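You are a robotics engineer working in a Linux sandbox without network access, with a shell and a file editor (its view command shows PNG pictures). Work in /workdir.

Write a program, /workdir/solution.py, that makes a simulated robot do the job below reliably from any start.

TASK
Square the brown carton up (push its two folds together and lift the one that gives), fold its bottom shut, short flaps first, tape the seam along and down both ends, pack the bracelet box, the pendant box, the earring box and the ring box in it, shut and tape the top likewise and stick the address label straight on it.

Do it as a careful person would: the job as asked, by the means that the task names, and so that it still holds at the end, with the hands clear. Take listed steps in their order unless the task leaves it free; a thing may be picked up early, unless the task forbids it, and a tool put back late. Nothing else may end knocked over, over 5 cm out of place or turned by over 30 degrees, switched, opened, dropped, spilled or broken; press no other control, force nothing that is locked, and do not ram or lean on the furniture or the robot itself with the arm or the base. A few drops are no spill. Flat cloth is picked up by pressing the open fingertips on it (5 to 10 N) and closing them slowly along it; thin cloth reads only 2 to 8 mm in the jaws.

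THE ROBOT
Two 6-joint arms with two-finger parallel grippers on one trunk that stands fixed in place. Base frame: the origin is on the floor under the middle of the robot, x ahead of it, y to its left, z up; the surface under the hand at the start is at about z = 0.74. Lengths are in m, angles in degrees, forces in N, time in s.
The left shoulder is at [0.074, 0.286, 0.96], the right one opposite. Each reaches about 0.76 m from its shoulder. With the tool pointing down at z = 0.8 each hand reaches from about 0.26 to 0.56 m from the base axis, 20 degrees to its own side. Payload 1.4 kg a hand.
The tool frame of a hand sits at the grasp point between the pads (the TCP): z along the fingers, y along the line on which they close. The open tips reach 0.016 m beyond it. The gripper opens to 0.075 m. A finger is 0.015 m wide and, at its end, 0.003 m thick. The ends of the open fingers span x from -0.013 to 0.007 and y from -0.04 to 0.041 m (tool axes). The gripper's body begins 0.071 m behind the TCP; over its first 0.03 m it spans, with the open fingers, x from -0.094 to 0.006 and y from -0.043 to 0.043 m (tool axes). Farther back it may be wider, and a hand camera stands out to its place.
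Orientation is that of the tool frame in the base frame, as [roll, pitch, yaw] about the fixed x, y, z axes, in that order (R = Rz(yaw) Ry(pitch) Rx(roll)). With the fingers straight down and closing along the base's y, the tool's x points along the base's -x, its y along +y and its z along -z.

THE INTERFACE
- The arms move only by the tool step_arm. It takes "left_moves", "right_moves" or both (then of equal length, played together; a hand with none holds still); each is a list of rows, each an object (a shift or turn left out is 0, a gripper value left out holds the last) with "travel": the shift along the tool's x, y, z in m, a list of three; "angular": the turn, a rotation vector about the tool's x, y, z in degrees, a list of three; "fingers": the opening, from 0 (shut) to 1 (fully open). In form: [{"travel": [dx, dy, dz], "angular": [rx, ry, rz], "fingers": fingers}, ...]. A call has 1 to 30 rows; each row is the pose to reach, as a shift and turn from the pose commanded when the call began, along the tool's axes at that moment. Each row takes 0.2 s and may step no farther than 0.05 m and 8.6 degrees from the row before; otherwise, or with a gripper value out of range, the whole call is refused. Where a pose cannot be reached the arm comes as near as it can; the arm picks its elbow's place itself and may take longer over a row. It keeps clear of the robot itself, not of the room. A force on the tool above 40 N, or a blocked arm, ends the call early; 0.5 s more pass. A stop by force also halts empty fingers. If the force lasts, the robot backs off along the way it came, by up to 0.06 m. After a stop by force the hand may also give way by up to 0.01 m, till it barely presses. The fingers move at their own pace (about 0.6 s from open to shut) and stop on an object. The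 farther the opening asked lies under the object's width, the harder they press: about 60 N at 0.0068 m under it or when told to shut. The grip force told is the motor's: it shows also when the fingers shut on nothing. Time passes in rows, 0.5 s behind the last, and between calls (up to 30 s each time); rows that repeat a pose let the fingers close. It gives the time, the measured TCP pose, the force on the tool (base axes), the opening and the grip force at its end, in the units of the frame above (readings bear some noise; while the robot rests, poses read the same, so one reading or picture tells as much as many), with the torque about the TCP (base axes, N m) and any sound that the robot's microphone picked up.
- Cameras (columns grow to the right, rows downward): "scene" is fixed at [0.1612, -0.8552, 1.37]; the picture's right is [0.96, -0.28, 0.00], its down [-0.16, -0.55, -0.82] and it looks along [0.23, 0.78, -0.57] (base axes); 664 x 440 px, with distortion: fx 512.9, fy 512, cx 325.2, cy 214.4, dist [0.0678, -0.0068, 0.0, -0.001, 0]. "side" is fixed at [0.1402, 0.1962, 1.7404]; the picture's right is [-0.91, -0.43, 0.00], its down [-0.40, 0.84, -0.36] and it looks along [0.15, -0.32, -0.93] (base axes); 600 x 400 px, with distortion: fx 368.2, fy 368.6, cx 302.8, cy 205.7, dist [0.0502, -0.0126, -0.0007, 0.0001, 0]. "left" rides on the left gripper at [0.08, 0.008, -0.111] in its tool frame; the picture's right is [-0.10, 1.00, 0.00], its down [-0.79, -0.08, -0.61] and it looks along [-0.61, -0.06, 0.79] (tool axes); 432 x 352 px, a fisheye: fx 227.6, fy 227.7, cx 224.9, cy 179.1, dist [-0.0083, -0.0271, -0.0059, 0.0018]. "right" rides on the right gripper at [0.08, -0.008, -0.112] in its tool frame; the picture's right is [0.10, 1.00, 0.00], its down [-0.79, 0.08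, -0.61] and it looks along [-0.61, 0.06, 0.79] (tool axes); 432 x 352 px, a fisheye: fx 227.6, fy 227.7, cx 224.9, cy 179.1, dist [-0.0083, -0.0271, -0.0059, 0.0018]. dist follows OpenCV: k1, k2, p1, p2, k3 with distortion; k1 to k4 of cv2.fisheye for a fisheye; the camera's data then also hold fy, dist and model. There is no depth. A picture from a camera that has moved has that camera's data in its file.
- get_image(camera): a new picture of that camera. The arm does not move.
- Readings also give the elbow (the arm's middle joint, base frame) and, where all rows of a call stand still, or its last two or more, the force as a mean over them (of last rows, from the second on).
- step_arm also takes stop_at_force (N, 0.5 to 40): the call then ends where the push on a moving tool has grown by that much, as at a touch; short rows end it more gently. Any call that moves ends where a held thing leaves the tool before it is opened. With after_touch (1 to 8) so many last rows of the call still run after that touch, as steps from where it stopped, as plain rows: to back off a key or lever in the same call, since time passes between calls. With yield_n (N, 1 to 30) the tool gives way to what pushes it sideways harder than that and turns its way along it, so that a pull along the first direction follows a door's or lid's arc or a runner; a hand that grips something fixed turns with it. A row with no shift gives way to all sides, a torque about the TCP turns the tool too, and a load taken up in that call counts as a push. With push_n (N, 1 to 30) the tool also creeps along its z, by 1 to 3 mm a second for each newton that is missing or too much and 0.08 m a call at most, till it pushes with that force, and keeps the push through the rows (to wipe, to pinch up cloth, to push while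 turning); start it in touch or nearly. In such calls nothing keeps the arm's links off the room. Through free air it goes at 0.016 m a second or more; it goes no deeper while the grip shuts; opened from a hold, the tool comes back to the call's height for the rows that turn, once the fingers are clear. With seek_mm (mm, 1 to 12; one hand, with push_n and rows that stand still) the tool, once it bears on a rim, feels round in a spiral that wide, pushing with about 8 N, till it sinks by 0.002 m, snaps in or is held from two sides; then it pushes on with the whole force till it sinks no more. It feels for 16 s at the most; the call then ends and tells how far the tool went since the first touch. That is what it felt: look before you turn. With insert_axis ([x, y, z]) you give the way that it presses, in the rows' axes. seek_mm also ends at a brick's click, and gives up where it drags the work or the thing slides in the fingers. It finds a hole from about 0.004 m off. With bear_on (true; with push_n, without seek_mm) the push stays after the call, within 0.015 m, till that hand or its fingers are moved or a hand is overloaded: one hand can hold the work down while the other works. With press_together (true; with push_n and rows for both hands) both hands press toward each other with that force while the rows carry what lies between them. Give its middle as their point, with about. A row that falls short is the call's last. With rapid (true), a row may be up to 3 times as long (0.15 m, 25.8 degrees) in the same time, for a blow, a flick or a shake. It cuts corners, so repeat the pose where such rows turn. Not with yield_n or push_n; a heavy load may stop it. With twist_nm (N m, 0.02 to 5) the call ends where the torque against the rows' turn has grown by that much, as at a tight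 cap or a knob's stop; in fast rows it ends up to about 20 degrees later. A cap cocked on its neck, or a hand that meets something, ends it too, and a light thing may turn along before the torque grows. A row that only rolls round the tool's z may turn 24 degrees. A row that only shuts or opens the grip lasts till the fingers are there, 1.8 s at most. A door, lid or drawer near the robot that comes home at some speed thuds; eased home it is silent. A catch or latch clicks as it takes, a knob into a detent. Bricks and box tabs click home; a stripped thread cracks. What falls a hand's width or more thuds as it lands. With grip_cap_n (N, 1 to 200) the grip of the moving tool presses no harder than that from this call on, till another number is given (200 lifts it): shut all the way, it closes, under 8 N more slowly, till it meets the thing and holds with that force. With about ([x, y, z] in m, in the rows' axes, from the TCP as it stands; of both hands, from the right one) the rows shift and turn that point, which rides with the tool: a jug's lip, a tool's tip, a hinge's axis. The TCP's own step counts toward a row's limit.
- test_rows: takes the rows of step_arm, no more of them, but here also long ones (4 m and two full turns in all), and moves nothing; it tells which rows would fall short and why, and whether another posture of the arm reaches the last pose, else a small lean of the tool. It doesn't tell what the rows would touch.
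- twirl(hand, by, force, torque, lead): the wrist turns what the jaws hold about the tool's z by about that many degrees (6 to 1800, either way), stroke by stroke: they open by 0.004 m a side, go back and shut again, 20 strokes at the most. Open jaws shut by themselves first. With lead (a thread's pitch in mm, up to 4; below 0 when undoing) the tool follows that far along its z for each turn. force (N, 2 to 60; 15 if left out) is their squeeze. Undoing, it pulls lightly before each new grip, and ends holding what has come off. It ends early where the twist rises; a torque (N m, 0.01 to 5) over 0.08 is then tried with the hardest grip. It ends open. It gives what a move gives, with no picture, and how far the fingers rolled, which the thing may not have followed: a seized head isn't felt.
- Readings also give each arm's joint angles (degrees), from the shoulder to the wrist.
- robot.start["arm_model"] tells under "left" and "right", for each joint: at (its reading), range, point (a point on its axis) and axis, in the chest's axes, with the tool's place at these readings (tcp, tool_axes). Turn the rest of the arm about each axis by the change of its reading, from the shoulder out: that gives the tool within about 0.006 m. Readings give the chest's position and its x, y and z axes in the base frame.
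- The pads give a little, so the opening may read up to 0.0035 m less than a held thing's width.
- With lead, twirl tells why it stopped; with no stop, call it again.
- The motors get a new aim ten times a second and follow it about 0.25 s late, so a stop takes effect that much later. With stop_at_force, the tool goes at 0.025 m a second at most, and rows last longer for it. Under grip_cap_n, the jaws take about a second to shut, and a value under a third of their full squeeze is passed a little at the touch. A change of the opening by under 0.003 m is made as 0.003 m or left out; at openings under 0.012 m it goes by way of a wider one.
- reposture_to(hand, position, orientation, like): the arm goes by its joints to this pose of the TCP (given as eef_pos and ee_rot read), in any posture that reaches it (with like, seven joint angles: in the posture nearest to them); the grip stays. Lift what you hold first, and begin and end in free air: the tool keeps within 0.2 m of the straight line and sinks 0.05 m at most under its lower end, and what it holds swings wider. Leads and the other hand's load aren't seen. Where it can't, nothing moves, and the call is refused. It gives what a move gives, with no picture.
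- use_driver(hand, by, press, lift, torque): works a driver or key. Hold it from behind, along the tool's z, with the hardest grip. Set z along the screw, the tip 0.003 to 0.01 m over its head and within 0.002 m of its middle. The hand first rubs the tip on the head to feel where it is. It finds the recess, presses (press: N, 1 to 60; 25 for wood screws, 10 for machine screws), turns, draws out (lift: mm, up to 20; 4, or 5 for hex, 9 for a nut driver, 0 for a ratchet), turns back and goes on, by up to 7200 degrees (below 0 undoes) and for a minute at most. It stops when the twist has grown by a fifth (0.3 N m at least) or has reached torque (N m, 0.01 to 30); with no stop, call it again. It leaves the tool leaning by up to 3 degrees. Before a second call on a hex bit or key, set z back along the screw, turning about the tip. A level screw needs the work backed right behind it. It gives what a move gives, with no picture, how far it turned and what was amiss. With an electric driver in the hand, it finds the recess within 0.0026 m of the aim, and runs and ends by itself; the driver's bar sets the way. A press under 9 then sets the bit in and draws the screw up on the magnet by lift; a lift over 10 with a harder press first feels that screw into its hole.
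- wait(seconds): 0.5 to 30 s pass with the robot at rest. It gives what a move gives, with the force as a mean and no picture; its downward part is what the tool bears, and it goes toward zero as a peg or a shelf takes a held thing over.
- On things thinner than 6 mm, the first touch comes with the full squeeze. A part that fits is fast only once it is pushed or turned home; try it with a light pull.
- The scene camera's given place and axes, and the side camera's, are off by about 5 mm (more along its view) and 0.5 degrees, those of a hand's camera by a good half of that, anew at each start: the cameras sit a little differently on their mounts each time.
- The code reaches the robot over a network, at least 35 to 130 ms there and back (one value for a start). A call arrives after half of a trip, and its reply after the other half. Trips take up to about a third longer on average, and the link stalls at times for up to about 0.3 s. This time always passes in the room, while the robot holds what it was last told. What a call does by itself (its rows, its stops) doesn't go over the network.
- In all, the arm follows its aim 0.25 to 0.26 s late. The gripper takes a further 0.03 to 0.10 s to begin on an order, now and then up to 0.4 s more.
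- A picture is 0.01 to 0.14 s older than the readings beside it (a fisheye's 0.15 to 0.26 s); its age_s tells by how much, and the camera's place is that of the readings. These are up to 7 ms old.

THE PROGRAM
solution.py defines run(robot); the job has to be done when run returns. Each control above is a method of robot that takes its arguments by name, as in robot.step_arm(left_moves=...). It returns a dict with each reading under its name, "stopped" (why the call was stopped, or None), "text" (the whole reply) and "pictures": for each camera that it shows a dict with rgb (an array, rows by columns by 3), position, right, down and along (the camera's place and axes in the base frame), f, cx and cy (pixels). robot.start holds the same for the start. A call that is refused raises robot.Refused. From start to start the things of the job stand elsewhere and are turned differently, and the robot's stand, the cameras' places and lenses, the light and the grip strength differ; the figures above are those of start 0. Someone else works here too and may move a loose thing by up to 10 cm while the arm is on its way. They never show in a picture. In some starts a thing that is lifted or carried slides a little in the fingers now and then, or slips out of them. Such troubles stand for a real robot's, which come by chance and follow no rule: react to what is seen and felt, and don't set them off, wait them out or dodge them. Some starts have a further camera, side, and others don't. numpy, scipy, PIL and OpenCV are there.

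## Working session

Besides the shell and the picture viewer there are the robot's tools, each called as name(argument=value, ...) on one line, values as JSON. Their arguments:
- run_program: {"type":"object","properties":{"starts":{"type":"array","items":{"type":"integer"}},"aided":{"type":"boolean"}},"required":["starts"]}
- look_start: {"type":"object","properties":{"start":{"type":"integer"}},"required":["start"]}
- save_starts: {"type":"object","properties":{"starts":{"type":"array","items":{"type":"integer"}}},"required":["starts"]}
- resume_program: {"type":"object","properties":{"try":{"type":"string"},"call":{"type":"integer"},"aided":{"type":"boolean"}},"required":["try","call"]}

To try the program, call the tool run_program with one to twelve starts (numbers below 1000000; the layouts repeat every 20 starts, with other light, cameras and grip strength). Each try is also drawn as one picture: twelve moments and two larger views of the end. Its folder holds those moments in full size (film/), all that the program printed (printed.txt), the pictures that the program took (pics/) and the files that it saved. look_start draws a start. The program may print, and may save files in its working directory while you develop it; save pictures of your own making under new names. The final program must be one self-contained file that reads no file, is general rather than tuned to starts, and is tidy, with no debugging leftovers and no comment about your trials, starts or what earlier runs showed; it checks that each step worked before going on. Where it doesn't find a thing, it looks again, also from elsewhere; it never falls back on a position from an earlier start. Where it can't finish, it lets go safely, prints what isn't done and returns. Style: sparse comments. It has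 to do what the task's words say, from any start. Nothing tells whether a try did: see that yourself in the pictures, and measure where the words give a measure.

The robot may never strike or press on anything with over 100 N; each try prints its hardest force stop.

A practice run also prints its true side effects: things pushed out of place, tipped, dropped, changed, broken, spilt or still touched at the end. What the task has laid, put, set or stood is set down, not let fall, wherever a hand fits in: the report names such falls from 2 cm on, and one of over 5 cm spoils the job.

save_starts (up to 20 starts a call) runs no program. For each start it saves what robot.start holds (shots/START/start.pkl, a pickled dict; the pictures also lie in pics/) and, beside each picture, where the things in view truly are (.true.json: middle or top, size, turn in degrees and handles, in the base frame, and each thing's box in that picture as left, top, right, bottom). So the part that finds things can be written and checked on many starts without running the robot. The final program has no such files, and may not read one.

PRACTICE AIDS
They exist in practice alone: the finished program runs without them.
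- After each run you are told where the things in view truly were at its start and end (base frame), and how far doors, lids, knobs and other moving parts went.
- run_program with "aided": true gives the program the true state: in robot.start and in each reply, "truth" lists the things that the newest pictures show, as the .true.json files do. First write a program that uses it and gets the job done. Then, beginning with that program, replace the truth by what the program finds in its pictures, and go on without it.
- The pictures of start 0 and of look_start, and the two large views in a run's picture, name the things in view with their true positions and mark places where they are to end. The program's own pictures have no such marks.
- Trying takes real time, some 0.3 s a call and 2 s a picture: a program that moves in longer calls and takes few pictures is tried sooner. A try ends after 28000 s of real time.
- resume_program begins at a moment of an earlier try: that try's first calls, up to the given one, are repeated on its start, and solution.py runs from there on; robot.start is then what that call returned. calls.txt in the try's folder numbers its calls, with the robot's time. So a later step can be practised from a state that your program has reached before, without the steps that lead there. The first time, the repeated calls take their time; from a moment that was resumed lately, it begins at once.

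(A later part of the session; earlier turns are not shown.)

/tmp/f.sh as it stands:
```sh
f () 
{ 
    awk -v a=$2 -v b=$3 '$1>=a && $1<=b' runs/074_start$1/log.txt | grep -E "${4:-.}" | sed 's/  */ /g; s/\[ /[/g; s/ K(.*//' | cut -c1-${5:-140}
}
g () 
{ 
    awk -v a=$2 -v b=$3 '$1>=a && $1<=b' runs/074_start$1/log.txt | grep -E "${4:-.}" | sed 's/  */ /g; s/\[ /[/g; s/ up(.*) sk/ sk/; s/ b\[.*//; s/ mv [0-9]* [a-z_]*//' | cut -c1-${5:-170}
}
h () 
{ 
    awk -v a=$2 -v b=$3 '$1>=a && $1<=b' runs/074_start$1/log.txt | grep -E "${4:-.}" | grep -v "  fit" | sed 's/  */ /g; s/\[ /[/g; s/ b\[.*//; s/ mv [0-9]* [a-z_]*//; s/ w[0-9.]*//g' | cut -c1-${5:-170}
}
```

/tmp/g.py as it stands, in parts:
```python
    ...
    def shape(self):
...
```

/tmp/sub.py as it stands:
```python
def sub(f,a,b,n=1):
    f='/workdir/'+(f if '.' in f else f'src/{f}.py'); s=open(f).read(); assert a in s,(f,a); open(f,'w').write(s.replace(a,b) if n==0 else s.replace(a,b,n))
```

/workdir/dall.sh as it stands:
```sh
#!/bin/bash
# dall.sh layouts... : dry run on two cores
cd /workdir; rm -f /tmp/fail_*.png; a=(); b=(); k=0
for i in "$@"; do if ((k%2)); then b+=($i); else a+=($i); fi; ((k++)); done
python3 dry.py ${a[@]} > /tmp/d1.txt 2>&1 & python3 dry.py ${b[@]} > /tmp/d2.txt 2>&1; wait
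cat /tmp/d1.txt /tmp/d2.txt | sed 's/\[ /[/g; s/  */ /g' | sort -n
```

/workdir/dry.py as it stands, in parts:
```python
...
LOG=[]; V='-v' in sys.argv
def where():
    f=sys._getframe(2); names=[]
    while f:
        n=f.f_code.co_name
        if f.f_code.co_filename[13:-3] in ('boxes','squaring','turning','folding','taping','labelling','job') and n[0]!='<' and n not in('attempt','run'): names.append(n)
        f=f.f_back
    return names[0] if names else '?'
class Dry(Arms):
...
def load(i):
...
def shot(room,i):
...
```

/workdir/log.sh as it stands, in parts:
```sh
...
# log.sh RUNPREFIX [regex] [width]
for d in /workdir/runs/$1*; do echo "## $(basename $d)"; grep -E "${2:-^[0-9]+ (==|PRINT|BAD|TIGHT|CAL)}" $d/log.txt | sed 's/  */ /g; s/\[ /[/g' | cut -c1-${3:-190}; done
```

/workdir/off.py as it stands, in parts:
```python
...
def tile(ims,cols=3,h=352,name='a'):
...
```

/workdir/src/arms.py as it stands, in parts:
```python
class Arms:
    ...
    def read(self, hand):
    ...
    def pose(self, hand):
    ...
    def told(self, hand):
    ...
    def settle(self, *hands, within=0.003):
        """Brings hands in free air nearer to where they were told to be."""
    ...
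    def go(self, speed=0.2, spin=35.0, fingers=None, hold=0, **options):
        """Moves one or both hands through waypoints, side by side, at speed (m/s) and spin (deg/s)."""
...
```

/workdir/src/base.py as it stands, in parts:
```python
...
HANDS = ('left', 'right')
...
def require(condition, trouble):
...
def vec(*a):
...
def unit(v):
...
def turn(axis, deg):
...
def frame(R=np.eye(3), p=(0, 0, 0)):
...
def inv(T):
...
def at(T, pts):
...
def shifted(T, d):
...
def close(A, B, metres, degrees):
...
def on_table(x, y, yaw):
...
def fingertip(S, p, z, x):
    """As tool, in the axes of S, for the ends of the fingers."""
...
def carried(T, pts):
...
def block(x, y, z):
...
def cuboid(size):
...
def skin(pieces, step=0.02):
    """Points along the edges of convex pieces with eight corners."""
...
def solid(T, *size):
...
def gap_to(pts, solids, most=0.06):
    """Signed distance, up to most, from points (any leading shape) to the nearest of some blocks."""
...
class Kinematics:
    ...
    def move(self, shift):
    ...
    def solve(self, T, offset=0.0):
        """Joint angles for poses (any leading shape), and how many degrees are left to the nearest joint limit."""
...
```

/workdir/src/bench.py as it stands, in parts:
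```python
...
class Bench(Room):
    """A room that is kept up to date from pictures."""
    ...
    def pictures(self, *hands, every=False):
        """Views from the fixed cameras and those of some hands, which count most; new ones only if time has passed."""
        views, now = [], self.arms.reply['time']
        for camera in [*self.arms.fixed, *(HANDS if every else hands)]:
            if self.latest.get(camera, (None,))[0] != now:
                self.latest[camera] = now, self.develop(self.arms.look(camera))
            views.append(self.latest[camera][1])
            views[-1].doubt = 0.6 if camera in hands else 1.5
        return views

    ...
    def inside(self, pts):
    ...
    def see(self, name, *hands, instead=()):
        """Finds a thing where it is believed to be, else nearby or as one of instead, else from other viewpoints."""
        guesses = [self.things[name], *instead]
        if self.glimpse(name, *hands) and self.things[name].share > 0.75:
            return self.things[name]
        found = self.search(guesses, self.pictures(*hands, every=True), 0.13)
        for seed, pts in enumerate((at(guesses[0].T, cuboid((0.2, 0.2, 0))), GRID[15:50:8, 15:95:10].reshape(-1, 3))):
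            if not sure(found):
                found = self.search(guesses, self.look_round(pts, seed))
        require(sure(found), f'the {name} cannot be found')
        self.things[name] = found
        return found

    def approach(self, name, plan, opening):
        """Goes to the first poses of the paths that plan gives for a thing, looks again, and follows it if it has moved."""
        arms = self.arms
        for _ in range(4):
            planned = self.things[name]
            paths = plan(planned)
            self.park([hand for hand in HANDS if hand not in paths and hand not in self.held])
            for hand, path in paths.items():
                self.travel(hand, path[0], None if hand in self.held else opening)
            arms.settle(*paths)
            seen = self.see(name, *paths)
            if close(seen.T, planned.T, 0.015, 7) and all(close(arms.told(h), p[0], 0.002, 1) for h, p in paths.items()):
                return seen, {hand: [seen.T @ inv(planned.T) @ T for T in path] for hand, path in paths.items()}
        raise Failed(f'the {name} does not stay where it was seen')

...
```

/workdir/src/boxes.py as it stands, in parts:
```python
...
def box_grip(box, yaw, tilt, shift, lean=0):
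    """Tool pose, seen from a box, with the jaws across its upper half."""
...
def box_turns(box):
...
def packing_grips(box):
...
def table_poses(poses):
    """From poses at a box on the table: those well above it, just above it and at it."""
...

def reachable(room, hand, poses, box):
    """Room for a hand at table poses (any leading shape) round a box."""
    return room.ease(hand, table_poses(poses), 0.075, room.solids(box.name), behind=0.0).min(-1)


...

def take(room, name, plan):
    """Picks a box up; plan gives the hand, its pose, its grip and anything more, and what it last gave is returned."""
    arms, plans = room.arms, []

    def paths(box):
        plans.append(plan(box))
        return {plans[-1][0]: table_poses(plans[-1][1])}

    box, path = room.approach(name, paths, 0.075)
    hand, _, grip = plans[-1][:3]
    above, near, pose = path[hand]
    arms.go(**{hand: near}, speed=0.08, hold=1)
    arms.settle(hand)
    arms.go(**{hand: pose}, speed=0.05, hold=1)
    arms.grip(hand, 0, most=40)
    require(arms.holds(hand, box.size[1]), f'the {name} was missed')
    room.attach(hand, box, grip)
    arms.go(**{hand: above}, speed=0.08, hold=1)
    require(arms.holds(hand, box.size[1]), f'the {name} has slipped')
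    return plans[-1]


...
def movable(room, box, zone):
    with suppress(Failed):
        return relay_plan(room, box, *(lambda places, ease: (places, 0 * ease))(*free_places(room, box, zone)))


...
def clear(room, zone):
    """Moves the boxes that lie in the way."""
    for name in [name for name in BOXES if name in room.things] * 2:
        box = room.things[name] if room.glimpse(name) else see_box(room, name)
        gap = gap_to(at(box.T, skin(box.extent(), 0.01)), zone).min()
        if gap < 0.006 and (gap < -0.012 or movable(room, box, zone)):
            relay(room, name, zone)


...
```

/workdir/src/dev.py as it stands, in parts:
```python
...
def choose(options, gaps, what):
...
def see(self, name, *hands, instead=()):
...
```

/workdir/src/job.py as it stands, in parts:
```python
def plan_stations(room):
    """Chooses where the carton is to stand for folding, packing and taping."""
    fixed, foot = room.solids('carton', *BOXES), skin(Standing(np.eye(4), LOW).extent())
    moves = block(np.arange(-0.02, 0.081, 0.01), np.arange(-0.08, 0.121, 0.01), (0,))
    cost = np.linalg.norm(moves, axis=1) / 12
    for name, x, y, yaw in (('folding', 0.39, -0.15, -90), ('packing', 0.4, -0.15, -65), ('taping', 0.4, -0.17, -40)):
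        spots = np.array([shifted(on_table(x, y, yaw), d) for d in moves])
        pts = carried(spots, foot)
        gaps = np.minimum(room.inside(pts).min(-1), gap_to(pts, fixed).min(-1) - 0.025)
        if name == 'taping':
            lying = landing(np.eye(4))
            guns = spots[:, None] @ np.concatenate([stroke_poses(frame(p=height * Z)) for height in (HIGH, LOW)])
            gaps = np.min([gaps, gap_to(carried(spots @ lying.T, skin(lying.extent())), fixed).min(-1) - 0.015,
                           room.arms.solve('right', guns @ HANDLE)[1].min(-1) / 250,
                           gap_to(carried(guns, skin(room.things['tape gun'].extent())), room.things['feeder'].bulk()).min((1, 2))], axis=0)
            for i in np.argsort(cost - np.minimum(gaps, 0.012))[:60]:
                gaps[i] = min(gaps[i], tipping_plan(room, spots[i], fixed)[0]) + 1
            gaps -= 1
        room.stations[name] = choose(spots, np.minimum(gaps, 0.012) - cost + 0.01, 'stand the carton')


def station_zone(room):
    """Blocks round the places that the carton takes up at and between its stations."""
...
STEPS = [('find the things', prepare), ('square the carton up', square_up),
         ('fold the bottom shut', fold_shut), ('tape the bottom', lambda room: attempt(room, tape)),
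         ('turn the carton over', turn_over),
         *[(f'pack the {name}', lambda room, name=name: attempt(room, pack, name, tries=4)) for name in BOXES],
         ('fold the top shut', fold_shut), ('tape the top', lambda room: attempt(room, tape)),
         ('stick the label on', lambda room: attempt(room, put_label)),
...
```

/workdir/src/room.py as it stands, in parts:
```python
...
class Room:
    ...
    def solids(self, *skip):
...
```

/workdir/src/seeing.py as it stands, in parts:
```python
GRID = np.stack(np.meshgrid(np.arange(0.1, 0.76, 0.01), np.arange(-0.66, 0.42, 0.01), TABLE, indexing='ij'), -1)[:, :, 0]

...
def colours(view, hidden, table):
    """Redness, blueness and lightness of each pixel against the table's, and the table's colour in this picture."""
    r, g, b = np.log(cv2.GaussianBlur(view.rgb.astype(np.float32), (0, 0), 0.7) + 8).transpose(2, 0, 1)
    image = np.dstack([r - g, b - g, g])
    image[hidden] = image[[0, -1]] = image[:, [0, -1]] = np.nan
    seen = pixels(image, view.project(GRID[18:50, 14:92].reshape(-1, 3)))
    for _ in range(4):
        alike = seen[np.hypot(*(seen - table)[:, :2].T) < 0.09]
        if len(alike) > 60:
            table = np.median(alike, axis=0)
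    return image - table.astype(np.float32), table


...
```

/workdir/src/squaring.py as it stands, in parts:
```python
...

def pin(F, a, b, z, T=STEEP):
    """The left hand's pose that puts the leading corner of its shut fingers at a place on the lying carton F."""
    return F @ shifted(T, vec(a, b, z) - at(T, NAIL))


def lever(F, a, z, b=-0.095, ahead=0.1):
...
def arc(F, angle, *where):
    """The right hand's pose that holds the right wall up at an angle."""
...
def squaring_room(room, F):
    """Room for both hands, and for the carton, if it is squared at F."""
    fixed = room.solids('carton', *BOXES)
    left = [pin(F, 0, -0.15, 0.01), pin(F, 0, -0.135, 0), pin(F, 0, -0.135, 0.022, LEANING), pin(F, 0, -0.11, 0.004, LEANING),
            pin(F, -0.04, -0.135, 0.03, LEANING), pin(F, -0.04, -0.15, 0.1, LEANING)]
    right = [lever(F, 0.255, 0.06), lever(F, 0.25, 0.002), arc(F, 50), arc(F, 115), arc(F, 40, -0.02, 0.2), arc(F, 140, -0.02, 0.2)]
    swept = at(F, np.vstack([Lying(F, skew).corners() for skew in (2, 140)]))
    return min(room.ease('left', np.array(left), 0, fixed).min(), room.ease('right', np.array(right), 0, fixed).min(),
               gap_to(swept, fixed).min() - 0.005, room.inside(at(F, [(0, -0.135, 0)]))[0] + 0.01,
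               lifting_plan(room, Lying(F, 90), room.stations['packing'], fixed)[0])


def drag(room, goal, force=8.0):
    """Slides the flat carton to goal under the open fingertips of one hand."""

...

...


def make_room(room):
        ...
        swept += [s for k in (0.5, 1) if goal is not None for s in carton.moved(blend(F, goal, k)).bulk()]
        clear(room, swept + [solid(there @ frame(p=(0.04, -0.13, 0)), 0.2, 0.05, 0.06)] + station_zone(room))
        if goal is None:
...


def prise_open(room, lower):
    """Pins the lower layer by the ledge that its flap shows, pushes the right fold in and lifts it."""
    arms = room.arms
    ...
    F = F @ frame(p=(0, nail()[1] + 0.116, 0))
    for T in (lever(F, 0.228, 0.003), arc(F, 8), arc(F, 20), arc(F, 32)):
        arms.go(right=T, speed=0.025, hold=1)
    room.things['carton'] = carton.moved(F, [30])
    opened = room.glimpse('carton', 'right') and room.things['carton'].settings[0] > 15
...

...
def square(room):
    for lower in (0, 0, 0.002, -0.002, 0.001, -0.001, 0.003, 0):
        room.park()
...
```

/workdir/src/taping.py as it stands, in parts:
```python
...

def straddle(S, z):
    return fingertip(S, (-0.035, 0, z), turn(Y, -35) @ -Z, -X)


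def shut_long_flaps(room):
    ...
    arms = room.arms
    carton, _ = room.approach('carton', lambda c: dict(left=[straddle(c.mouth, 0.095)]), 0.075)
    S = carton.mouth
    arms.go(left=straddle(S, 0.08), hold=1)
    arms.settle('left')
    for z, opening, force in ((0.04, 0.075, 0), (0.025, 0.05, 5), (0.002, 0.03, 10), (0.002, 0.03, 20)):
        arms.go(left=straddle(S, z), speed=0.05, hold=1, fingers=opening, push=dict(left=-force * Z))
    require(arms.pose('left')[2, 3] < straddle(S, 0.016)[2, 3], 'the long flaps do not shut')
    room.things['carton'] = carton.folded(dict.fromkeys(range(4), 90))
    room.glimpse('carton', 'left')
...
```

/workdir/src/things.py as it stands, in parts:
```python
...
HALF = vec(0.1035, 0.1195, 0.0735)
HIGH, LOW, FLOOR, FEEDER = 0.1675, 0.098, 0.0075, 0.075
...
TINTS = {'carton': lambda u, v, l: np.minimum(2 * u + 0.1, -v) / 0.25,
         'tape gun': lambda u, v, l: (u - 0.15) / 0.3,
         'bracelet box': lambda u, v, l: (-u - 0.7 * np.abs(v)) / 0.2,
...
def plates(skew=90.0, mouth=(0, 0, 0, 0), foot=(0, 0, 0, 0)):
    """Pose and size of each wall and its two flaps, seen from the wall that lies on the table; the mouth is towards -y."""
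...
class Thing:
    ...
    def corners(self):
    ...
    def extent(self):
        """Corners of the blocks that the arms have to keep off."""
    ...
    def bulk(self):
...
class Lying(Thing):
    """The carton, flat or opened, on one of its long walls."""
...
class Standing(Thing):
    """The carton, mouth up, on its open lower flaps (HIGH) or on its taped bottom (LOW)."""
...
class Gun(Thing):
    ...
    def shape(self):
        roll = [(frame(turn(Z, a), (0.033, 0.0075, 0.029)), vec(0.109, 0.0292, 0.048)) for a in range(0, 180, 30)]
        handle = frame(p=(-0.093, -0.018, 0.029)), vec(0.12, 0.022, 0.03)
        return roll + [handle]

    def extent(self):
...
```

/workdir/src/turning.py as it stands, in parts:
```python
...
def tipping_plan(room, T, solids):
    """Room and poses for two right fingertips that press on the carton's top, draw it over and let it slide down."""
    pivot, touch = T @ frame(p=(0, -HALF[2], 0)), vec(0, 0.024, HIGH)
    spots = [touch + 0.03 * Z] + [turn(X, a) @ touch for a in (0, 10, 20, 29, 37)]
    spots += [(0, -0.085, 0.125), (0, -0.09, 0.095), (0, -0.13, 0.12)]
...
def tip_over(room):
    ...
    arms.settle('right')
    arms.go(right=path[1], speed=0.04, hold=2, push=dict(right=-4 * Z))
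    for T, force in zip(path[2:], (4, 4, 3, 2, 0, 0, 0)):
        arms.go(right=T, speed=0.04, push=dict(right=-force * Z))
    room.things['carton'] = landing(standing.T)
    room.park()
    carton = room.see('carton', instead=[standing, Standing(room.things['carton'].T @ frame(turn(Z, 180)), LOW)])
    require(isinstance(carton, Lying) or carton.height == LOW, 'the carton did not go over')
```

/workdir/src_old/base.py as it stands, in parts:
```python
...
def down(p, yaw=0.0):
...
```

```bash
cd /workdir; for s in 0 2 3 4 6 9 13 17; do echo "--- $s"; grep -E "==|PRINT" runs/074_start$s/log.txt | sed 's/ K(.*//; s/ cpu [0-9]*//' | tr '\n' ';' | cut -c1-1500; echo; done
```

```text
--- 0
0 == take_stock  call 0 ;61 == move_gun  call 45;98 == square  call 69;521 == stand_up False call 346;549 == slide  call 364;562 == bend 1 call 376;587 == bend 3 call 393;605 == fold_pair  call 408;645 == slide  call 426;645 == bend 2 call 426;670 == bend 0 call 443;690 == slide  call 458;702 == tape  call 470;778 PRINT tape: the tape gun cannot be found;852 PRINT tape: the tape gun cannot be found;924 PRINT tape: the tape gun cannot be found;933 PRINT STOPPED in tape the bottom - the tape gun cannot be found;934 == end call 613;

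--- 2
0 == take_stock  call 0 ;55 == move_gun  call 43 ;83 == square  call 66;86 PRINT square: there is no room to move the bracelet box;100 PRINT square: there is no room to move the bracelet box;113 PRINT square: there is no room to move the bracelet box;127 PRINT STOPPED in square the carton up - there is no room to move the bracelet box;128 == end call 104 ;

--- 3
0 == take_stock  call 0 ;63 == move_gun  call 45;90 == square  call 66;112 PRINT square: the bracelet box was missed;281 == stand_up False call 183 ;308 == slide  call 200;322 == bend 1 call 213;349 == bend 3 call 230;368 == fold_pair  call 246;410 == slide  call 264;410 == bend 2 call 264;440 == bend 0 call 282;464 == slide  call 297;478 == tape  call 309;643 == tip_over  call 414;663 PRINT tip_over: the carton did not go over;696 PRINT tip_over: the carton did not go over;730 == stand_up True call 490;730 == pack bracelet box call 490;784 PRINT pack: stopped in row 3 (right hand): the force on the tool passed its limit at 43 N (the readings are from after the stop); the commanded pose is now the measured one;851 PRINT pack: stopped in row 5 (right hand): the arm was blocked; the commanded pose is now the measured one;923 PRINT pack: the carton does not stay where it was seen;1024 PRINT pack: the carton does not stay where it was seen;1049 PRINT STOPPED in pack the bracelet box - the carton does not stay where it was seen;1050 == end call 739;

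--- 4
0 == take_stock  call 0 ;58 == move_gun  call 44;87 == square  call 64;380 == stand_up False call 226;405 == slide  call 242;420 == bend 1 call 254;444 == bend 3 call 270;462 == fold_pair  call 285;503 == slide  call 302;503 == bend 2 call 302;527 == bend 0 call 319;548 == slide  call 334;561 == tape  call 346;736 == tip_over  call 453;755 == stand_up True call 471;781 == pack bracelet box call 487;815 == pack pendant box call 510;883 == pack earring box call 558;938 == pack ring box call 602;1001 == slide  call 657;1019 == bend 1 call 670;1043 == bend 3 call 686;1062 == fold_pair  call 701;1103 == slide  call 718;1103 == bend 2 call 718;1137 == bend 0 call 735;1170 == slide  call 751;1185 == tape  call 764;1401 == put_label  call 890;1474 == move_gun  call 943;1498 PRINT DONE 12;1499 == end call 963;

--- 6
0 == take_stock  call 0 ;59 == move_gun  call 44 ;86 == square  call 65;451 PRINT square: the earring box was missed;578 == stand_up False call 389;607 == slide  call 407;619 == bend 1 call 419;645 == bend 3 call 435;664 == fold_pair  call 451;705 == slide  call 469;705 == bend 2 call 469;733 == bend 0 call 487;753 == slide  call 502;768 == tape  call 515;812 PRINT tape: the carton does not stay where it was seen;1022 == tip_over  call 695 ;1046 PRINT tip_over: the carton did not go over;1077 PRINT tip_over: the carton did not go over;1108 PRINT tip_over: the carton did not go over;1119 PRINT STOPPED in turn the carton over - the carton did not go over;1120 == end call 783;

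--- 9
0 == take_stock  call 0 ;62 == move_gun  call 43 ;97 == square  call 71;100 PRINT square: there is no room to move the bracelet box;116 PRINT square: there is no room to move the bracelet box;132 PRINT square: there is no room to move the bracelet box;148 PRINT STOPPED in square the carton up - there is no room to move the bracelet box;149 == end call 112 ;

--- 13
0 == take_stock  call 0 ;60 == move_gun  call 43 ;86 == square  call 63;308 == stand_up False call 210;335 == slide  call 229;352 == bend 1 call 243;377 == bend 3 call 260;396 == fold_pair  call 276;436 == slide  call 293;436 == bend 2 call 293;461 == bend 0 call 311;482 == slide  call 326;494 == tape  call 338;660 PRINT tape: the tape has not stuck all the way;827 == tip_over  call 554;846 == stand_up True call 572;846 == pack bracelet box call 572;885 PRINT pack: the carton does not stay where it was seen;938 PRINT pack: stopped in row 3 (right hand): the force on the tool passed its limit at 41 N (the readings are from after the stop); the commanded pose is now the measured one;987 PRINT pack: stopped in row 3 (right hand): the force on the tool passed its limit at 41 N (the readings are from after the stop); the commanded pose is now the measured one;1038 PRINT pack: stopped in row 7 (right hand): the force on the tool passed its limit at 42 N (the readings are from after the stop); the commanded pose is now the measured one;1064 PRINT STOPPED in pack the bracelet box - stopped in row 7 (right hand): the force on the tool passed its limit at 42 N (the readings are from after the stop); the commanded pose is now the measured one;1065 == end call 757;

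--- 17
0 == take_stock  call 0 ;58 == move_gun  call 44 ;86 == square  call 66;199 == stand_up False call 123;227 == slide  call 140;240 == bend 1 call 152;266 == bend 3 call 168;287 == fold_pair  call 186;329 == slide  call 205;329 == bend 2 call 205;354 == bend 0 call 222;376 == slide  call 237;390 == tape  call 249;558 == tip_over  call 357;580 == stand_up True call 377;602 == pack bracelet box call 393;610 PRINT pack: the right arm cannot reach that far;633 PRINT pack: there is no room to move the bracelet box;647 PRINT pack: there is no room to move the bracelet box;656 PRINT pack: there is no room to move the bracelet box;664 PRINT STOPPED in pack the bracelet box - there is no room to move the bracelet box;665 == end call 454;
```

```bash
cd /workdir; cat > /tmp/e1.py <<'E'
exec(open('/tmp/sub.py').read())
sub('things',"'tape gun': lambda u, v, l: (u - 0.15) / 0.3,","'tape gun': lambda u, v, l: (u + 0.4 * np.minimum(v, 0) - 0.3) / 0.4,")
sub('things','''        roll = [(frame(turn(Z, a), (0.033, 0.0075, 0.029)), vec(0.109, 0.0292, 0.048)) for a in range(0, 180, 30)]
        handle = frame(p=(-0.093, -0.018, 0.029)), vec(0.12, 0.022, 0.03)
        return roll + [handle]
''','''        """Its red parts: the roll's hub and the handle."""
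        hub = [(frame(turn(Z, a), (0.033, 0.0075, 0.054)), vec(0.0725, 0.0194, 0.002)) for a in range(0, 180, 30)]
        return hub + [(frame(p=(-0.093, -0.018, 0.029)), vec(0.12, 0.022, 0.03))]
''')
sub('turning','''touch = T @ frame(p=(0, -HALF[2], 0)), vec(0, 0.024, HIGH)''','''touch = T @ frame(p=(0, -HALF[2], 0)), vec(0, 0.028, HIGH)''')
E
python3 /tmp/e1.py; source /tmp/f.sh; h 4 736 756 | cut -c1-150; h 17 558 580| cut -c1-150;  h 6 1022 1046| cut -c1-150
```

```text
736 r(360,-402,425) lag(-2,1,2) 0.8d F[3,-3,6] K(405,-168,119) yaw-41 up(0,-90) sk87
736 see tape cart St(408,-169) -41 [87, 87, 90, 87, 90] s0.95 c0.92 d2.7 ERR(-3,1) 0.6 K(405,-168,119) yaw-41 up(0,-90) sk87
736 == tip_over call 453 cpu 24 K(405,-168,119) yaw-41 up(0,-90) sk87
740 r(369,-213,209) lag(-1,-0,-2) 0.7d F[1,-1,3] K(405,-168,119) yaw-41 up(-0,-90) sk87
740 see tip_over cart St(406,-167) -41 [88, 86, 90, 86, 90] s0.91 c0.90 d1.2 ERR(-1,-0) 0.5 K(405,-168,119) yaw-41 up(-0,-90) sk87
741 r(369,-210,195) lag(0,1,-1) 0.4d F[1,-3,4] K(405,-168,119) yaw-40 up(0,-90) sk87
742 r(369,-207,186) lag(0,4,4) 1.1d F[-2,2,12] K(408,-164,119) yaw-41 up(0,-90) sk87
744 r(352,-227,187) lag(3,6,4) 1.8d F[6,2,5] K(395,-179,127) yaw-41 up(-0,-83) sk87
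745 r(330,-252,182) lag(0,3,3) 0.9d F[4,1,5] K(378,-199,136) yaw-41 up(-0,-72) sk87
747 r(311,-275,173) lag(-3,-0,1) 0.7d F[4,1,5] K(361,-219,139) yaw-41 up(0,-61) sk87
748 r(296,-289,161) lag(-3,1,-1) 0.6d F[6,0,2] K(348,-231,137) yaw-41 up(0,-52) sk87
749 r(293,-292,136) lag(-4,2,-3) 1.3d F[0,1,4] K(341,-237,75) yaw-40 up(0,2) sk87
750 r(290,-295,107) lag(-4,2,-2) 1.1d F[0,2,4] K(343,-236,74) yaw-40 up(0,0) sk87
752 r(270,-326,136) lag(3,1,2) 1.0d F[0,2,-6] K(343,-236,74) yaw-40 up(-0,0) sk87
755 r(365,-405,421) lag(2,-1,-1) 0.3d F[-2,5,-6] K(343,-236,74) yaw-40 up(0,0) sk87
755 see tip_over cart Ly(344,-233) 140 [92] s0.95 c0.92 d2.5 ERR(-4,-0) 0.3 K(343,-236,74) yaw-40 up(-0,0) sk87
755 == stand_up True call 471 cpu 25 K(343,-236,74) yaw-40 up(-0,0) sk87
755 see stand_up cart Ly(344,-233) 140 [92] s0.96 c0.92 d2.5 ERR(-4,-0) 0.3 K(343,-236,74) yaw-40 up(-0,0) sk87
558 r(363,-403,423) lag(1,1,1) 0.7d F[1,-1,-5] K(440,-166,119) yaw-40 up(-0,-90) sk87
558 see tape cart St(438,-167) -41 [87, 89, 90, 88, 90] s0.92 c0.84 d2.4 ERR(1,2) 0.5 K(440,-166,119) yaw-40 up(-0,-90) sk87
558 == tip_over call 357 cpu 19 K(440,-166,119) yaw-40 up(-0,-90) sk87
561 r(398,-209,206) lag(-1,4,-4) 1.5d F[0,-2,3] K(440,-166,119) yaw-40 up(0,-90) sk87
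562 r(401,-217,209) lag(2,-4,-0) 1.7d F[-1,-1,-5] K(440,-166,119) yaw-40 up(-0,-90) sk87
563 r(399,-212,212) lag(-0,1,3) 0.3d F[-1,0,-4] K(440,-166,119) yaw-40 up(0,-90) sk87
563 see tip_over cart St(442,-164) -40 [87, 86, 90, 87, 90] s0.84 c0.87 d1.2 ERR(-2,-2) 0.2 K(440,-166,119) yaw-40 up(0,-90) sk87
565 r(403,-211,195) lag(0,-1,0) 0.5d F[1,-2,3] K(440,-166,119) yaw-40 up(-0,-90) sk87
566 r(405,-209,185) lag(2,1,5) 0.8d F[-1,-3,9] K(443,-162,119) yaw-40 up(-0,-90) sk87
568 r(388,-230,186) lag(4,2,4) 1.2d F[7,1,4] K(429,-178,128) yaw-40 up(0,-82) sk87
569 r(367,-254,181) lag(2,1,3) 0.8d F[6,-1,5] K(413,-197,136) yaw-40 up(-0,-71) sk87
571 r(349,-275,173) lag(1,-1,3) 0.6d F[5,-1,4] K(398,-215,139) yaw-40 up(-0,-61) sk87
572 r(332,-292,159) lag(-2,-2,-2) 1.2d F[6,-1,0] K(383,-232,138) yaw-42 up(0,-51) sk87
573 r(332,-292,136) lag(-0,1,-1) 0.6d F[1,2,3] K(380,-232,74) yaw-40 up(-0,0) sk87
575 r(327,-296,105) lag(-2,1,-2) 1.0d F[1,1,4] K(380,-232,74) yaw-40 up(-0,0) sk87
576 r(304,-328,131) lag(1,-1,-1) 0.5d F[0,3,-4] K(380,-232,74) yaw-40 up(-0,0) sk87
580 r(362,-404,425) lag(-1,-0,2) 0.8d F[1,2,-6] K(380,-232,74) yaw-40 up(-0,0) sk87
580 see tip_over cart Ly(375,-230) 140 [92] s0.93 c0.84 d2.4 ERR(3,-0) 0.1 K(380,-232,74) yaw-40 up(-0,0) sk87
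580 == stand_up True call 377 cpu 19 K(380,-232,74) yaw-40 up(-0,0) sk87
580 see stand_up cart Ly(375,-230) 140 [92] s0.93 c0.84 d2.4 ERR(3,-0) 0.1 K(380,-232,74) yaw-40 up(-0,0) sk87
1022 r(182,-509,320) lag(-1,3,4) 0.9d F[4,0,1] 
1022 see tape cart St(442,-162) -44 [90, 86, 90, 87, 90] s0.94 c0.89 d2.1
1022 == tip_over call 695 cpu 47 
1026 r(400,-205,206) lag(-1,-0,-4) 0.7d F[0,-1,3] K(441,-163,119) yaw-44 up(0,-90) sk90
1027 r(402,-203,217) lag(1,2,7) 1.2d F[-1,-2,-4] K(441,-163,119) yaw-44 up(0,-90) sk90
1028 r(403,-202,210) lag(2,3,1) 0.8d F[-5,0,0] K(441,-163,119) yaw-44 up(0,-90) sk90
1029 r(398,-207,209) lag(-3,-2,-1) 0.8d F[7,-1,1] K(441,-163,119) yaw-44 up(0,-90) sk90
1029 see tip_over cart St(442,-163) -44 [90, 85, 90, 90, 90] s0.89 c0.93 d1.1 ERR(-1,0) 0.0 K(441,-163,119) yaw-44 up(0,-90) sk90
1031 r(397,-206,189) lag(-4,-0,-5) 1.3d F[0,0,3] K(441,-163,119) yaw-44 up(0,-90) sk90
1032 r(402,-205,199) lag(1,1,5) 1.0d F[-1,1,-4] K(441,-163,119) yaw-44 up(0,-90) sk90
1032 r(403,-207,194) lag(2,-1,-1) 0.6d F[-4,0,-1] K(441,-163,119) yaw-44 up(0,-90) sk90
1034 r(401,-204,180) lag(0,2,0) 0.8d F[1,0,10] K(445,-157,119) yaw-44 up(0,-90) sk90
1035 r(378,-227,180) lag(-2,0,-2) 0.7d F[6,2,2] K(428,-176,130) yaw-44 up(0,-80) sk90
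1037 r(356,-249,174) lag(-4,-1,-4) 1.1d F[6,2,4] K(410,-194,137) yaw-44 up(0,-69) sk90
1038 r(336,-268,165) lag(-6,-1,-5) 1.8d F[5,1,1] K(459,-143,119) yaw-45 up(-0,-90) sk90
1039 r(323,-282,158) lag(-4,-0,-2) 1.1d F[5,2,0] K(460,-142,119) yaw-45 up(-0,-90) sk90
1040 r(321,-284,133) lag(-4,1,-4) 1.2d F[1,2,3] K(460,-142,119) yaw-45 up(-0,-90) sk90
1042 r(316,-287,104) lag(-6,1,-3) 1.3d F[2,2,4] K(460,-142,119) yaw-45 up(-0,-90) sk90
1044 r(296,-316,136) lag(2,1,3) 1.0d F[2,4,-4] K(460,-142,119) yaw-45 up(-0,-90) sk90
1046 r(184,-513,322) lag(1,-1,5) 1.2d F[4,1,-4] 
1046 see tip_over cart St(460,-142) -45 [90, 85, 90, 87, 90] s0.93 c0.90 d2.2
1046 PRINT tip_over: the carton did not go over
```

```bash
cd /workdir; cat > /tmp/rl.py <<'E'
import sys; A=sys.argv[1:]; sys.argv=sys.argv[:1]
src=open('/workdir/dry.py').read().split("if __name__")[0]; exec(src)
import glob
def unpack_thing(p):
    t = object.__new__(globals()[p[0]]); t.__dict__.update(p[1]); return t
def dry_at(run,call):
    global ROOM
    a, r, things, held, start, calls, M, truth, step = pickle.load(open(glob.glob(f'/workdir/runs/{run}/ck_{call}.pkl')[0],'rb'))
    class R0: Refused=KeyError
    R0.start=start; ROOM=room=Bench(Dry(R0)); room.arms.__dict__.update(a); room.arms.q=dict(room.arms.aim); [room.arms.kin[h].move(b) for h, b in a.get('bases', {}).items()]
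    inl=r.pop('inland'); room.__dict__.update(r)
    room.inland=np.pad(inl,((0,0),(GRID.shape[1]-inl.shape[1],0)),mode='edge')
    room.things = {t.name: t for t in map(unpack_thing, things)}
    return room,step
ims=[]
for a in A:
    run,call=a.split(':'); room,step=dry_at(run,int(call)); LOG.clear(); LAST=None
    print=lambda *a: LOG.append('<'+' '.join(map(str,a))+'>')
    try:
        for name,s in STEPS[step:]: s(room)
    except Failed as e: LOG.append('FAILED '+name)
    shot(room,99); ims.append(cv2.imread('/tmp/fail_99.png'))
    out=[]
    for l in LOG:
        if l not in out[-6:]: out.append(l)
    builtins.print(a,*out)
ims+=[ims[0]*0]*(-len(ims)%3)
cv2.imwrite('/workdir/v/a.png',np.vstack([np.hstack(ims[k:k+3]) for k in range(0,len(ims),3)]))
E
python3 /tmp/rl.py 074_start2:66 074_start9:71 074_start17:393
```

```text
074_start2:66 [move the bracelet box -4] bra>61,25,-60 car>45,-10,-100 bra>26,-28,-90 pen>28,-0,30 ear>36,17,-0 !stick:r-18 !stick:l-2 tap>36,-45,13
074_start9:71 [move the bracelet box -5] <square: there is no room to move the bracelet box> FAILED square the carton up
074_start17:393 bra>61,-30,60 pen>36,5,-30 ear>39,13,120 rin>36,17,30 !stick:r-4 !stick:r-16 !stick:l-2 tap>53,-48,21
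```

View /workdir/v/a.png

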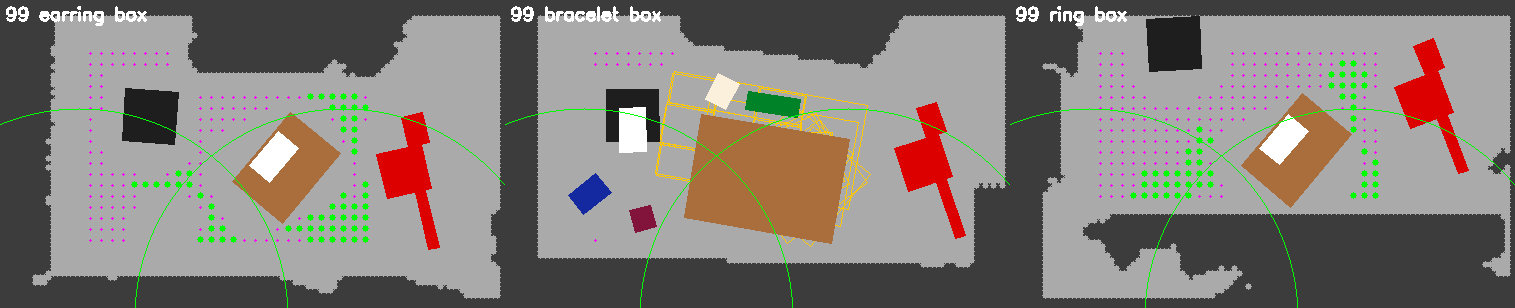

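```bash
cd /workdir; cat > /tmp/e2.py <<'E'
exec(open('/tmp/sub.py').read())
# tipping
sub('turning','''    """Room and poses for two right fingertips that press on the carton's top, draw it over and let it slide down."""''','''    """Room and poses for two right fingertips that press on the carton's top, draw it over and let it slide down."""''')
sub('turning','for a in (0, 10, 20, 29, 37)]','for a in (0, 10, 20, 29, 36, 41)]')
sub('turning','''    arms.go(right=path[1], speed=0.04, hold=2, push=dict(right=-4 * Z))
    for T, force in zip(path[2:], (4, 4, 3, 2, 0, 0, 0)):
        arms.go(right=T, speed=0.04, push=dict(right=-force * Z))
''','''    pivot = at(standing.T, (0, -HALF[2], 0))
    for T, force in zip(path[1:], (9, 9, 9, 8, 6, 3, 0, 0, 0)):
        arms.go(right=T, speed=0.04, hold=int(force > 8), push=dict(right=force * unit(pivot - at(T, 0.016 * Z))))
''')
sub('turning','''    carton = room.see('carton', instead=[standing, Standing(room.things['carton'].T @ frame(turn(Z, 180)), LOW)])
    require(isinstance(carton, Lying) or carton.height == LOW, 'the carton did not go over')''','''    require(isinstance(room.see('carton', instead=[standing]), Lying), 'the carton did not go over')''')
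# squaring
sub('squaring','def drag(room, goal, force=8.0):','def drag(room, goal, force=10.0):')
sub('squaring','def prise_open(room, lower):','def prise_open(room, lower, force):')
sub('squaring','''    for T in (lever(F, 0.228, 0.003), arc(F, 8), arc(F, 20), arc(F, 32)):
        arms.go(right=T, speed=0.025, hold=1)
''','''    for T, share in ((lever(F, 0.228, 0.001), 1), (arc(F, 8), 1), (arc(F, 20), 1), (arc(F, 32), 0)):
        arms.go(right=T, speed=0.025, hold=1, push=dict(right=-force * share * F[:3, 0]))
''')
sub('squaring','''    for lower in (0, 0, 0.002, -0.002, 0.001, -0.001, 0.003, 0):''','''    for lower, force in ((0, 4), (0, 6), (0.002, 4), (-0.002, 4), (0.001, 2), (-0.001, 7), (0.003, 5), (0, 4), (0, 0), (0, 0)):''')
sub('squaring','prise_open(room, lower)\n    raise','prise_open(room, lower, force)\n    raise')
sub('squaring','''    swept = at(F, np.vstack([Lying(F, skew).corners() for skew in (2, 140)]))
''','')
sub('squaring','gap_to(swept, fixed).min() - 0.005','gap_to(at(F, SWEPT), fixed).min() - 0.005')
sub('squaring','''

def pin(F,''','''SWEPT = skin([at(P, cuboid(size)) for skew in (2, 138) for P, size in plates(skew)])


def pin(F,''')
sub('squaring','''        clear(room, swept + [solid(there @ frame(p=(0.04, -0.13, 0)), 0.2, 0.05, 0.06)] + station_zone(room))''',
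'''        hands = [solid(there @ frame(p=(0.04, -0.13, 0)), 0.2, 0.05, 0.06), solid(there @ frame(p=(0.27, -0.08, 0)), 0.08, 0.14, 0.06)]
        clear(room, swept + hands + station_zone(room))''')
# grid
sub('seeing','np.arange(-0.66, 0.42, 0.01)','np.arange(-0.76, 0.42, 0.01)')
sub('seeing','GRID[18:50, 14:92]','GRID[18:50, 24:102]')
sub('bench','GRID[15:50:8, 15:95:10]','GRID[15:50:8, 15:105:10]')
sub('bench','''        views, now = [], self.arms.reply['time']
        for camera in [*self.arms.fixed, *(HANDS if every else hands)]:''','''        views, now = [], self.arms.reply['time']
        for camera in [*self.arms.fixed, *HANDS] if every else ['scene', *hands] if hands else self.arms.fixed:''')
sub('bench','''            if close(seen.T, planned.T, 0.015, 7) and all(close(arms.told(h), p[0], 0.002, 1) for h, p in paths.items()):
                return seen, {hand: [seen.T @ inv(planned.T) @ T for T in path] for hand, path in paths.items()}
''','''            still = close(seen.T, planned.T, 0.015, 7) and all(close(arms.told(h), p[0], 0.002, 1) for h, p in paths.items())
            paths = {hand: seen.T @ inv(planned.T) @ np.array(path) for hand, path in paths.items()}
            if still and all(arms.solve(hand, path[1:])[1].min(initial=0) > -2.5 for hand, path in paths.items()):
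                return seen, {hand: list(path) for hand, path in paths.items()}
''')
# straddle
sub('taping','''def straddle(S, z):
    return fingertip(S, (-0.035, 0, z), turn(Y, -35) @ -Z, -X)
''','''def straddle_plan(room, S):
    """Room and poses for the left fingers on their way down astride the seam."""
    styles = ((35, -0.035), (41, -0.035), (41, -0.05), (47, -0.05))
    poses = np.array([[fingertip(S, (x, 0, z), turn(Y, -tilt) @ -Z, -X) for z in (0.095, 0.08, 0.04, 0.025, 0.002, 0.002)]
                      for tilt, x in styles])
    gaps = np.minimum(room.arms.solve('left', poses)[1].min(1) / 250, 0.016) - 0.001 * np.arange(len(styles))
    return gaps.max(), poses[gaps.argmax()]
''')
sub('taping','''    carton, _ = room.approach('carton', lambda c: dict(left=[straddle(c.mouth, 0.095)]), 0.075)
    S = carton.mouth
    arms.go(left=straddle(S, 0.08), hold=1)
    arms.settle('left')
    for z, opening, force in ((0.04, 0.075, 0), (0.025, 0.05, 5), (0.002, 0.03, 10), (0.002, 0.03, 20)):
        arms.go(left=straddle(S, z), speed=0.05, hold=1, fingers=opening, push=dict(left=-force * Z))
    require(arms.pose('left')[2, 3] < straddle(S, 0.016)[2, 3], 'the long flaps do not shut')
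''','''    carton, paths = room.approach('carton', lambda c: dict(left=straddle_plan(room, c.mouth)[1]), 0.075)
    path = paths['left']
    arms.go(left=path[1], hold=1)
    arms.settle('left')
    for T, opening, force in zip(path[2:], (0.075, 0.05, 0.03, 0.03), (0, 5, 10, 20)):
        arms.go(left=T, speed=0.05, hold=1, fingers=opening, push=dict(left=-force * Z))
    require(arms.pose('left')[2, 3] < path[-1][2, 3] + 0.014, 'the long flaps do not shut')
''')
sub('job','''gaps[i] = min(gaps[i], tipping_plan(room, spots[i], fixed)[0]) + 1''','''gaps[i] = min(gaps[i], tipping_plan(room, spots[i], fixed)[0], straddle_plan(room, shifted(spots[i], HIGH * Z))[0]) + 1''')
# boxes
s=open('/workdir/src/boxes.py').read()
a,b=s.index('def reachable('),s.index('def take(')
s=s[:a]+'''def reachable(room, hand, poses, box, later=False):
    """Room for a hand at table poses (any leading shape) round a box, now or when the carton stands ready for packing."""
    carton = room.things['carton']
    carton = Standing(room.stations['packing'], LOW) if later and isinstance(carton, Lying) else carton
    return room.ease(hand, table_poses(poses), 0.075, room.solids(box.name, 'carton') + carton.bulk(), behind=0.0).min(-1)


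def free_places(room, box, zone=()):
    """Poses for a box on the table, clear of other things and of zone, and how well the right hand could pack it from each."""
    spots = block(np.arange(0.235, 0.67, 0.025), np.arange(-0.7, 0.28, 0.025), range(0, 180, 30))
    places = np.array([on_table(*spot) for spot in spots])
    pts = carried(places, skin(box.extent()))
    gun = [(T, half + 0.035) for T, half in room.things['tape gun'].bulk()]
    places = places[(gap_to(pts, [*room.solids(box.name), *gun, *zone]).min(-1) > 0.022) & (room.inside(pts).min(-1) > 0.015)]
    ease = reachable(room, 'right', places[:, None] @ packing_grips(box), box, later=True).max(-1)
    keep = (ease > 0.008) | (places[:, 0, 3] < 0.55) | (places[:, 1, 3] > 0.1)
    return places[keep], ease[keep]


def pick_options(room, hand, box, later=False):
    """Grips on a box, the pose at which each is best taken, and the room that it leaves."""
    shifts = np.unique(np.clip((-0.025, 0, 0.025), *max(box.size[0] / 2 - 0.028, 0) * vec(-1, 1)))
    holds, leans = block(box_turns(box), range(-50, 51, 10), shifts), (0, -12, 12, -24, 24)
    grips = np.array([[box_grip(box, *hold, lean) for lean in leans] for hold in holds])
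    gaps = np.minimum(reachable(room, hand, box.T @ grips, box, later), 0.014) - np.abs(leans) / 5000
    return grips[:, 0], box.T @ grips[range(len(holds)), gaps.argmax(1)], gaps.max(1) - np.abs(holds) @ (0, 1 / 12000, 1 / 12)


def relay_plan(room, box, places, worth=0.0):
    """The hand, its pose at the box, its grip and the place (of some, with their worth) that suit best to move a box."""
    places, worth = np.concatenate([places, places @ frame(turn(Z, 180))]), np.tile(worth + np.zeros(len(places)), 2)
    options, scores = [], []
    for hand in HANDS:
        grips, picks, gaps = pick_options(room, hand, box)
        for i in np.argsort(-gaps)[:8]:
            slack = room.arms.solve(hand, table_poses(places @ grips[i]))[1].min(-1)
            ranked = np.argsort(-worth - np.minimum(slack / 250, 0.014))[:1 + (slack > 0).sum()]
            likely = np.r_[ranked[:15], ranked[15::1 + len(ranked) // 25]]
            there = np.minimum(reachable(room, hand, places[likely] @ grips[i], box), gaps[i]) + worth[likely]
            options += [(hand, picks[i], grips[i], place) for place in places[likely]]
            scores += list(there + 0.004)
    return choose(options, scores, f'move the {box.name}')


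'''+s[b:]
open('/workdir/src/boxes.py','w').write(s)
sub('boxes',"relay_plan(room, box, *(lambda places, ease: (places, 0 * ease))(*free_places(room, box, zone)))","relay_plan(room, box, free_places(room, box, zone)[0])")
sub('boxes','''    """Moves the boxes that lie in the way."""''','''    """Moves the boxes that lie in the way, or that could hardly be reached past the standing carton."""''')
sub('boxes','''        if gap < 0.006 and (gap < -0.012 or movable(room, box, zone)):''','''        remote = max(pick_options(room, hand, box, later=True)[2].max() for hand in HANDS) < 0.002
        if gap < -0.012 or (gap < 0.006 or remote) and movable(room, box, zone):''')
E
python3 /tmp/e2.py; python3 - <<'E'
import pickle,numpy as np
L=pickle.load(open('/workdir/layouts.pkl','rb'))
it=L.values() if isinstance(L,dict) else L
for l in it:
    if l['table'].shape[1]==108: l['table']=np.pad(l['table'],((0,0),(10,0)),mode='edge')
    print(l['table'].shape,end='')
pickle.dump(L,open('/workdir/layouts.pkl','wb'))
E
python3 /tmp/rl.py 074_start2:66 074_start9:71 074_start17:66 074_start4:64 074_start6:65 074_start13:63
```

```text
(66, 118)(66, 118)(66, 118)(66, 118)(66, 118)(66, 118)(66, 118)(66, 118)(66, 118)(66, 118)(66, 118)(66, 118)(66, 118)(66, 118)(66, 118)(66, 118)(66, 118)(66, 118)(66, 118)(66, 118)074_start2:66 [move the bracelet box -4] bra>61,25,-60 car>45,-12,-100 bra>26,-28,-90 pen>28,-0,30 ear>36,17,-0 !stick:r-18 !stick:l-2 tap>36,-45,13
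074_start9:71 [move the bracelet box -5] <square: there is no room to move the bracelet box> FAILED square the carton up
074_start17:66 !fold_pair:r-5 bra>44,-38,30 pen>44,-38,30 ear>39,13,120 rin>36,17,30 !stick:r-4 !stick:r-16 !stick:l-2 tap>53,-48,21
074_start4:64 [square the carton 1] bra>31,10,120 [move the earring box 3] ear>41,12,-0 car>46,-22,-105 pen>31,8,-60 ear>41,7,-30 rin>33,17,180 !stick:r-6 !stick:r-20 !stick:l-2 tap>45,-49,-7
074_start6:65 [move the earring box 1] [move the earring box -1] ear>31,-50,-120 car>48,-9,-90 [fold a flap 4] !fold_pair:l-3 bra>59,-30,60 pen>36,10,120 rin>33,17,0 !stick:r-16 !stick:l-2 tap>52,-36,6
074_start13:63 [square the carton 4] bra>31,12,120 pen>61,25,-0 car>48,-13,-105 [fold a flap 4] !fold_pair:l-3 pen>31,10,-60 ear>31,10,120 rin>24,18,-30 [take the label -7] <put_label: there is no room to take the label> FAILED stick the label on
```

```bash
cd /workdir; ./dall.sh 0 1 2 3 4 5 6 7 8 9 10 11 12 13 14 15 16 17 18 19 | sed 's/!stick:[lr]-[0-9]* *//g; s/sim //; s/cpu //' | cut -c1-330
```

```text
0 [0.32 -0.18] 928s 13s [-27, -25] tap>39,-50,10 [square the carton 3] bra>49,-65,-0 ear>26,0,30 car>46,-13,-100 !fold_pair:r-5 bra>56,-33,60 pen>26,15,150 tap>38,-50,14
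1 [0.48 -0.1 ] 958s 13s [-27, -25] tap>49,-53,25 [move the earring box -2] [move the earring box -4] ear>34,-48,90 car>48,-12,-105 !fold_pair:r-5 bra>61,-30,60 pen>36,15,120 rin>36,17,-60 tap>49,-43,15
2 [0.32 -0.08] 965s 13s [-27, -25] tap>43,-54,19 bra>36,-70,-0 car>46,-13,-100 !fold_pair:r-5 bra>31,-43,30 pen>26,-3,60 ear>36,17,-0 tap>37,-46,14
3 [0.35 -0.16] 986s 13s [-27, -80] tap>48,-51,47 bra>26,10,-30 ear>41,7,150 car>45,-15,-95 !fold_pair:r-5 bra>26,-23,-90 pen>29,15,150 rin>24,5,-180 tap>42,-51,2
4 [0.36 -0.13] 37s 2s [-78, -25] tap>40,-51,17 [square the carton -26] <square: there is no room to square the carton> FAILED square the carton up
5 [0.46 -0.12] 938s 7s [-27, -80] tap>53,-53,27 !fold_pair:r-5 bra>61,-30,-120 pen>53,-30,60 ear>46,5,150 tap>55,-49,7
6 [0.46 -0.02] 1009s 12s [-27, -80] tap>52,-45,35 [move the earring box 1] [move the earring box -3] ear>36,28,90 car>46,-9,-90 !fold_pair:r-5 bra>46,5,-30 pen>43,7,150 ear>46,5,150 rin>33,17,90 tap>50,-37,5
7 [0.34 -0.14] 43s 6s [-27, -80] tap>41,-52,18 [square the carton -6] <square: there is no room to square the carton> FAILED square the carton up
8 [0.42 -0.17] 44s 4s [-27, -80] tap>47,-52,25 [square the carton -13] <square: there is no room to square the carton> FAILED square the carton up
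9 [0.38 -0.04] 991s 14s [-27, -80] tap>44,-50,23 bra>26,-50,30 ear>36,15,-0 car>48,-13,-105 !fold_pair:r-5 pen>26,5,-90 rin>26,15,-120 tap>38,-40,-2
10 [0.34 -0.16] 943s 12s [-27, -25] [move the tape gun 1] tap>49,-62,28 [square the carton -2] bra>31,20,-180 car>46,-22,-105 !fold_pair:r-4 ear>36,10,150 rin>23,5,-180 [move the tape gun 0] tap>43,-56,18
11 [0.42 -0.17] 36s 5s [-78, -25] tap>45,-52,21 [square the carton -13] <square: there is no room to square the carton> FAILED square the carton up
12 [0.4 -0.07] 997s 13s [-27, -80] tap>50,-44,42 bra>36,15,180 car>48,-7,-95 !fold_pair:r-5 pen>36,15,120 ear>36,15,-60 rin>28,10,-30 tap>44,-38,17
13 [0.32 -0.07] 985s 15s [-78, -25] [move the tape gun 4] tap>36,-52,9 [square the carton 2] bra>31,15,0 pen>59,25,-60 car>46,-13,-100 !fold_pair:r-5 pen>31,8,-60 ear>29,10,120 rin>24,18,-30 [take the label -5] <put_label: there is no room to take the label> FAILED stick the label on
14 [0.33 -0.2 ] 960s 12s [-27, -25] tap>44,-57,15 bra>26,18,150 ear>23,-52,90 rin>24,0,-60 car>48,-20,-105 !fold_pair:r-5 pen>34,8,150 tap>46,-55,-10
15 [0.37 -0.06] 947s 14s [-27, -25] tap>45,-53,21 bra>43,-67,30 rin>63,-28,-30 car>46,-13,-95 !fold_pair:r-5 pen>26,15,150 tap>39,-43,21
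16 [0.36 -0.17] 36s 5s [-27, -25] tap>38,-52,15 [square the carton -6] <square: there is no room to square the carton> FAILED square the carton up
17 [0.47 -0.13] 960s 8s [-27, -25] tap>55,-51,30 !fold_pair:r-5 bra>49,-33,60 pen>34,3,90 ear>39,13,120 rin>34,20,120 tap>51,-49,20
18 [0.37 -0.05] 963s 11s [-27, -25] tap>48,-44,35 bra>56,-55,-150 rin>23,10,60 car>48,-6,-105 !fold_pair:r-5 pen>36,15,-60 ear>33,17,-60 tap>44,-34,5
19 [0.45 -0.12] 940s 8s [-27, -25] tap>50,-53,25 pen>36,10,-30 !fold_pair:r-5 bra>61,-30,-120 ear>46,5,150 rin>39,15,-150 tap>50,-45,5
```

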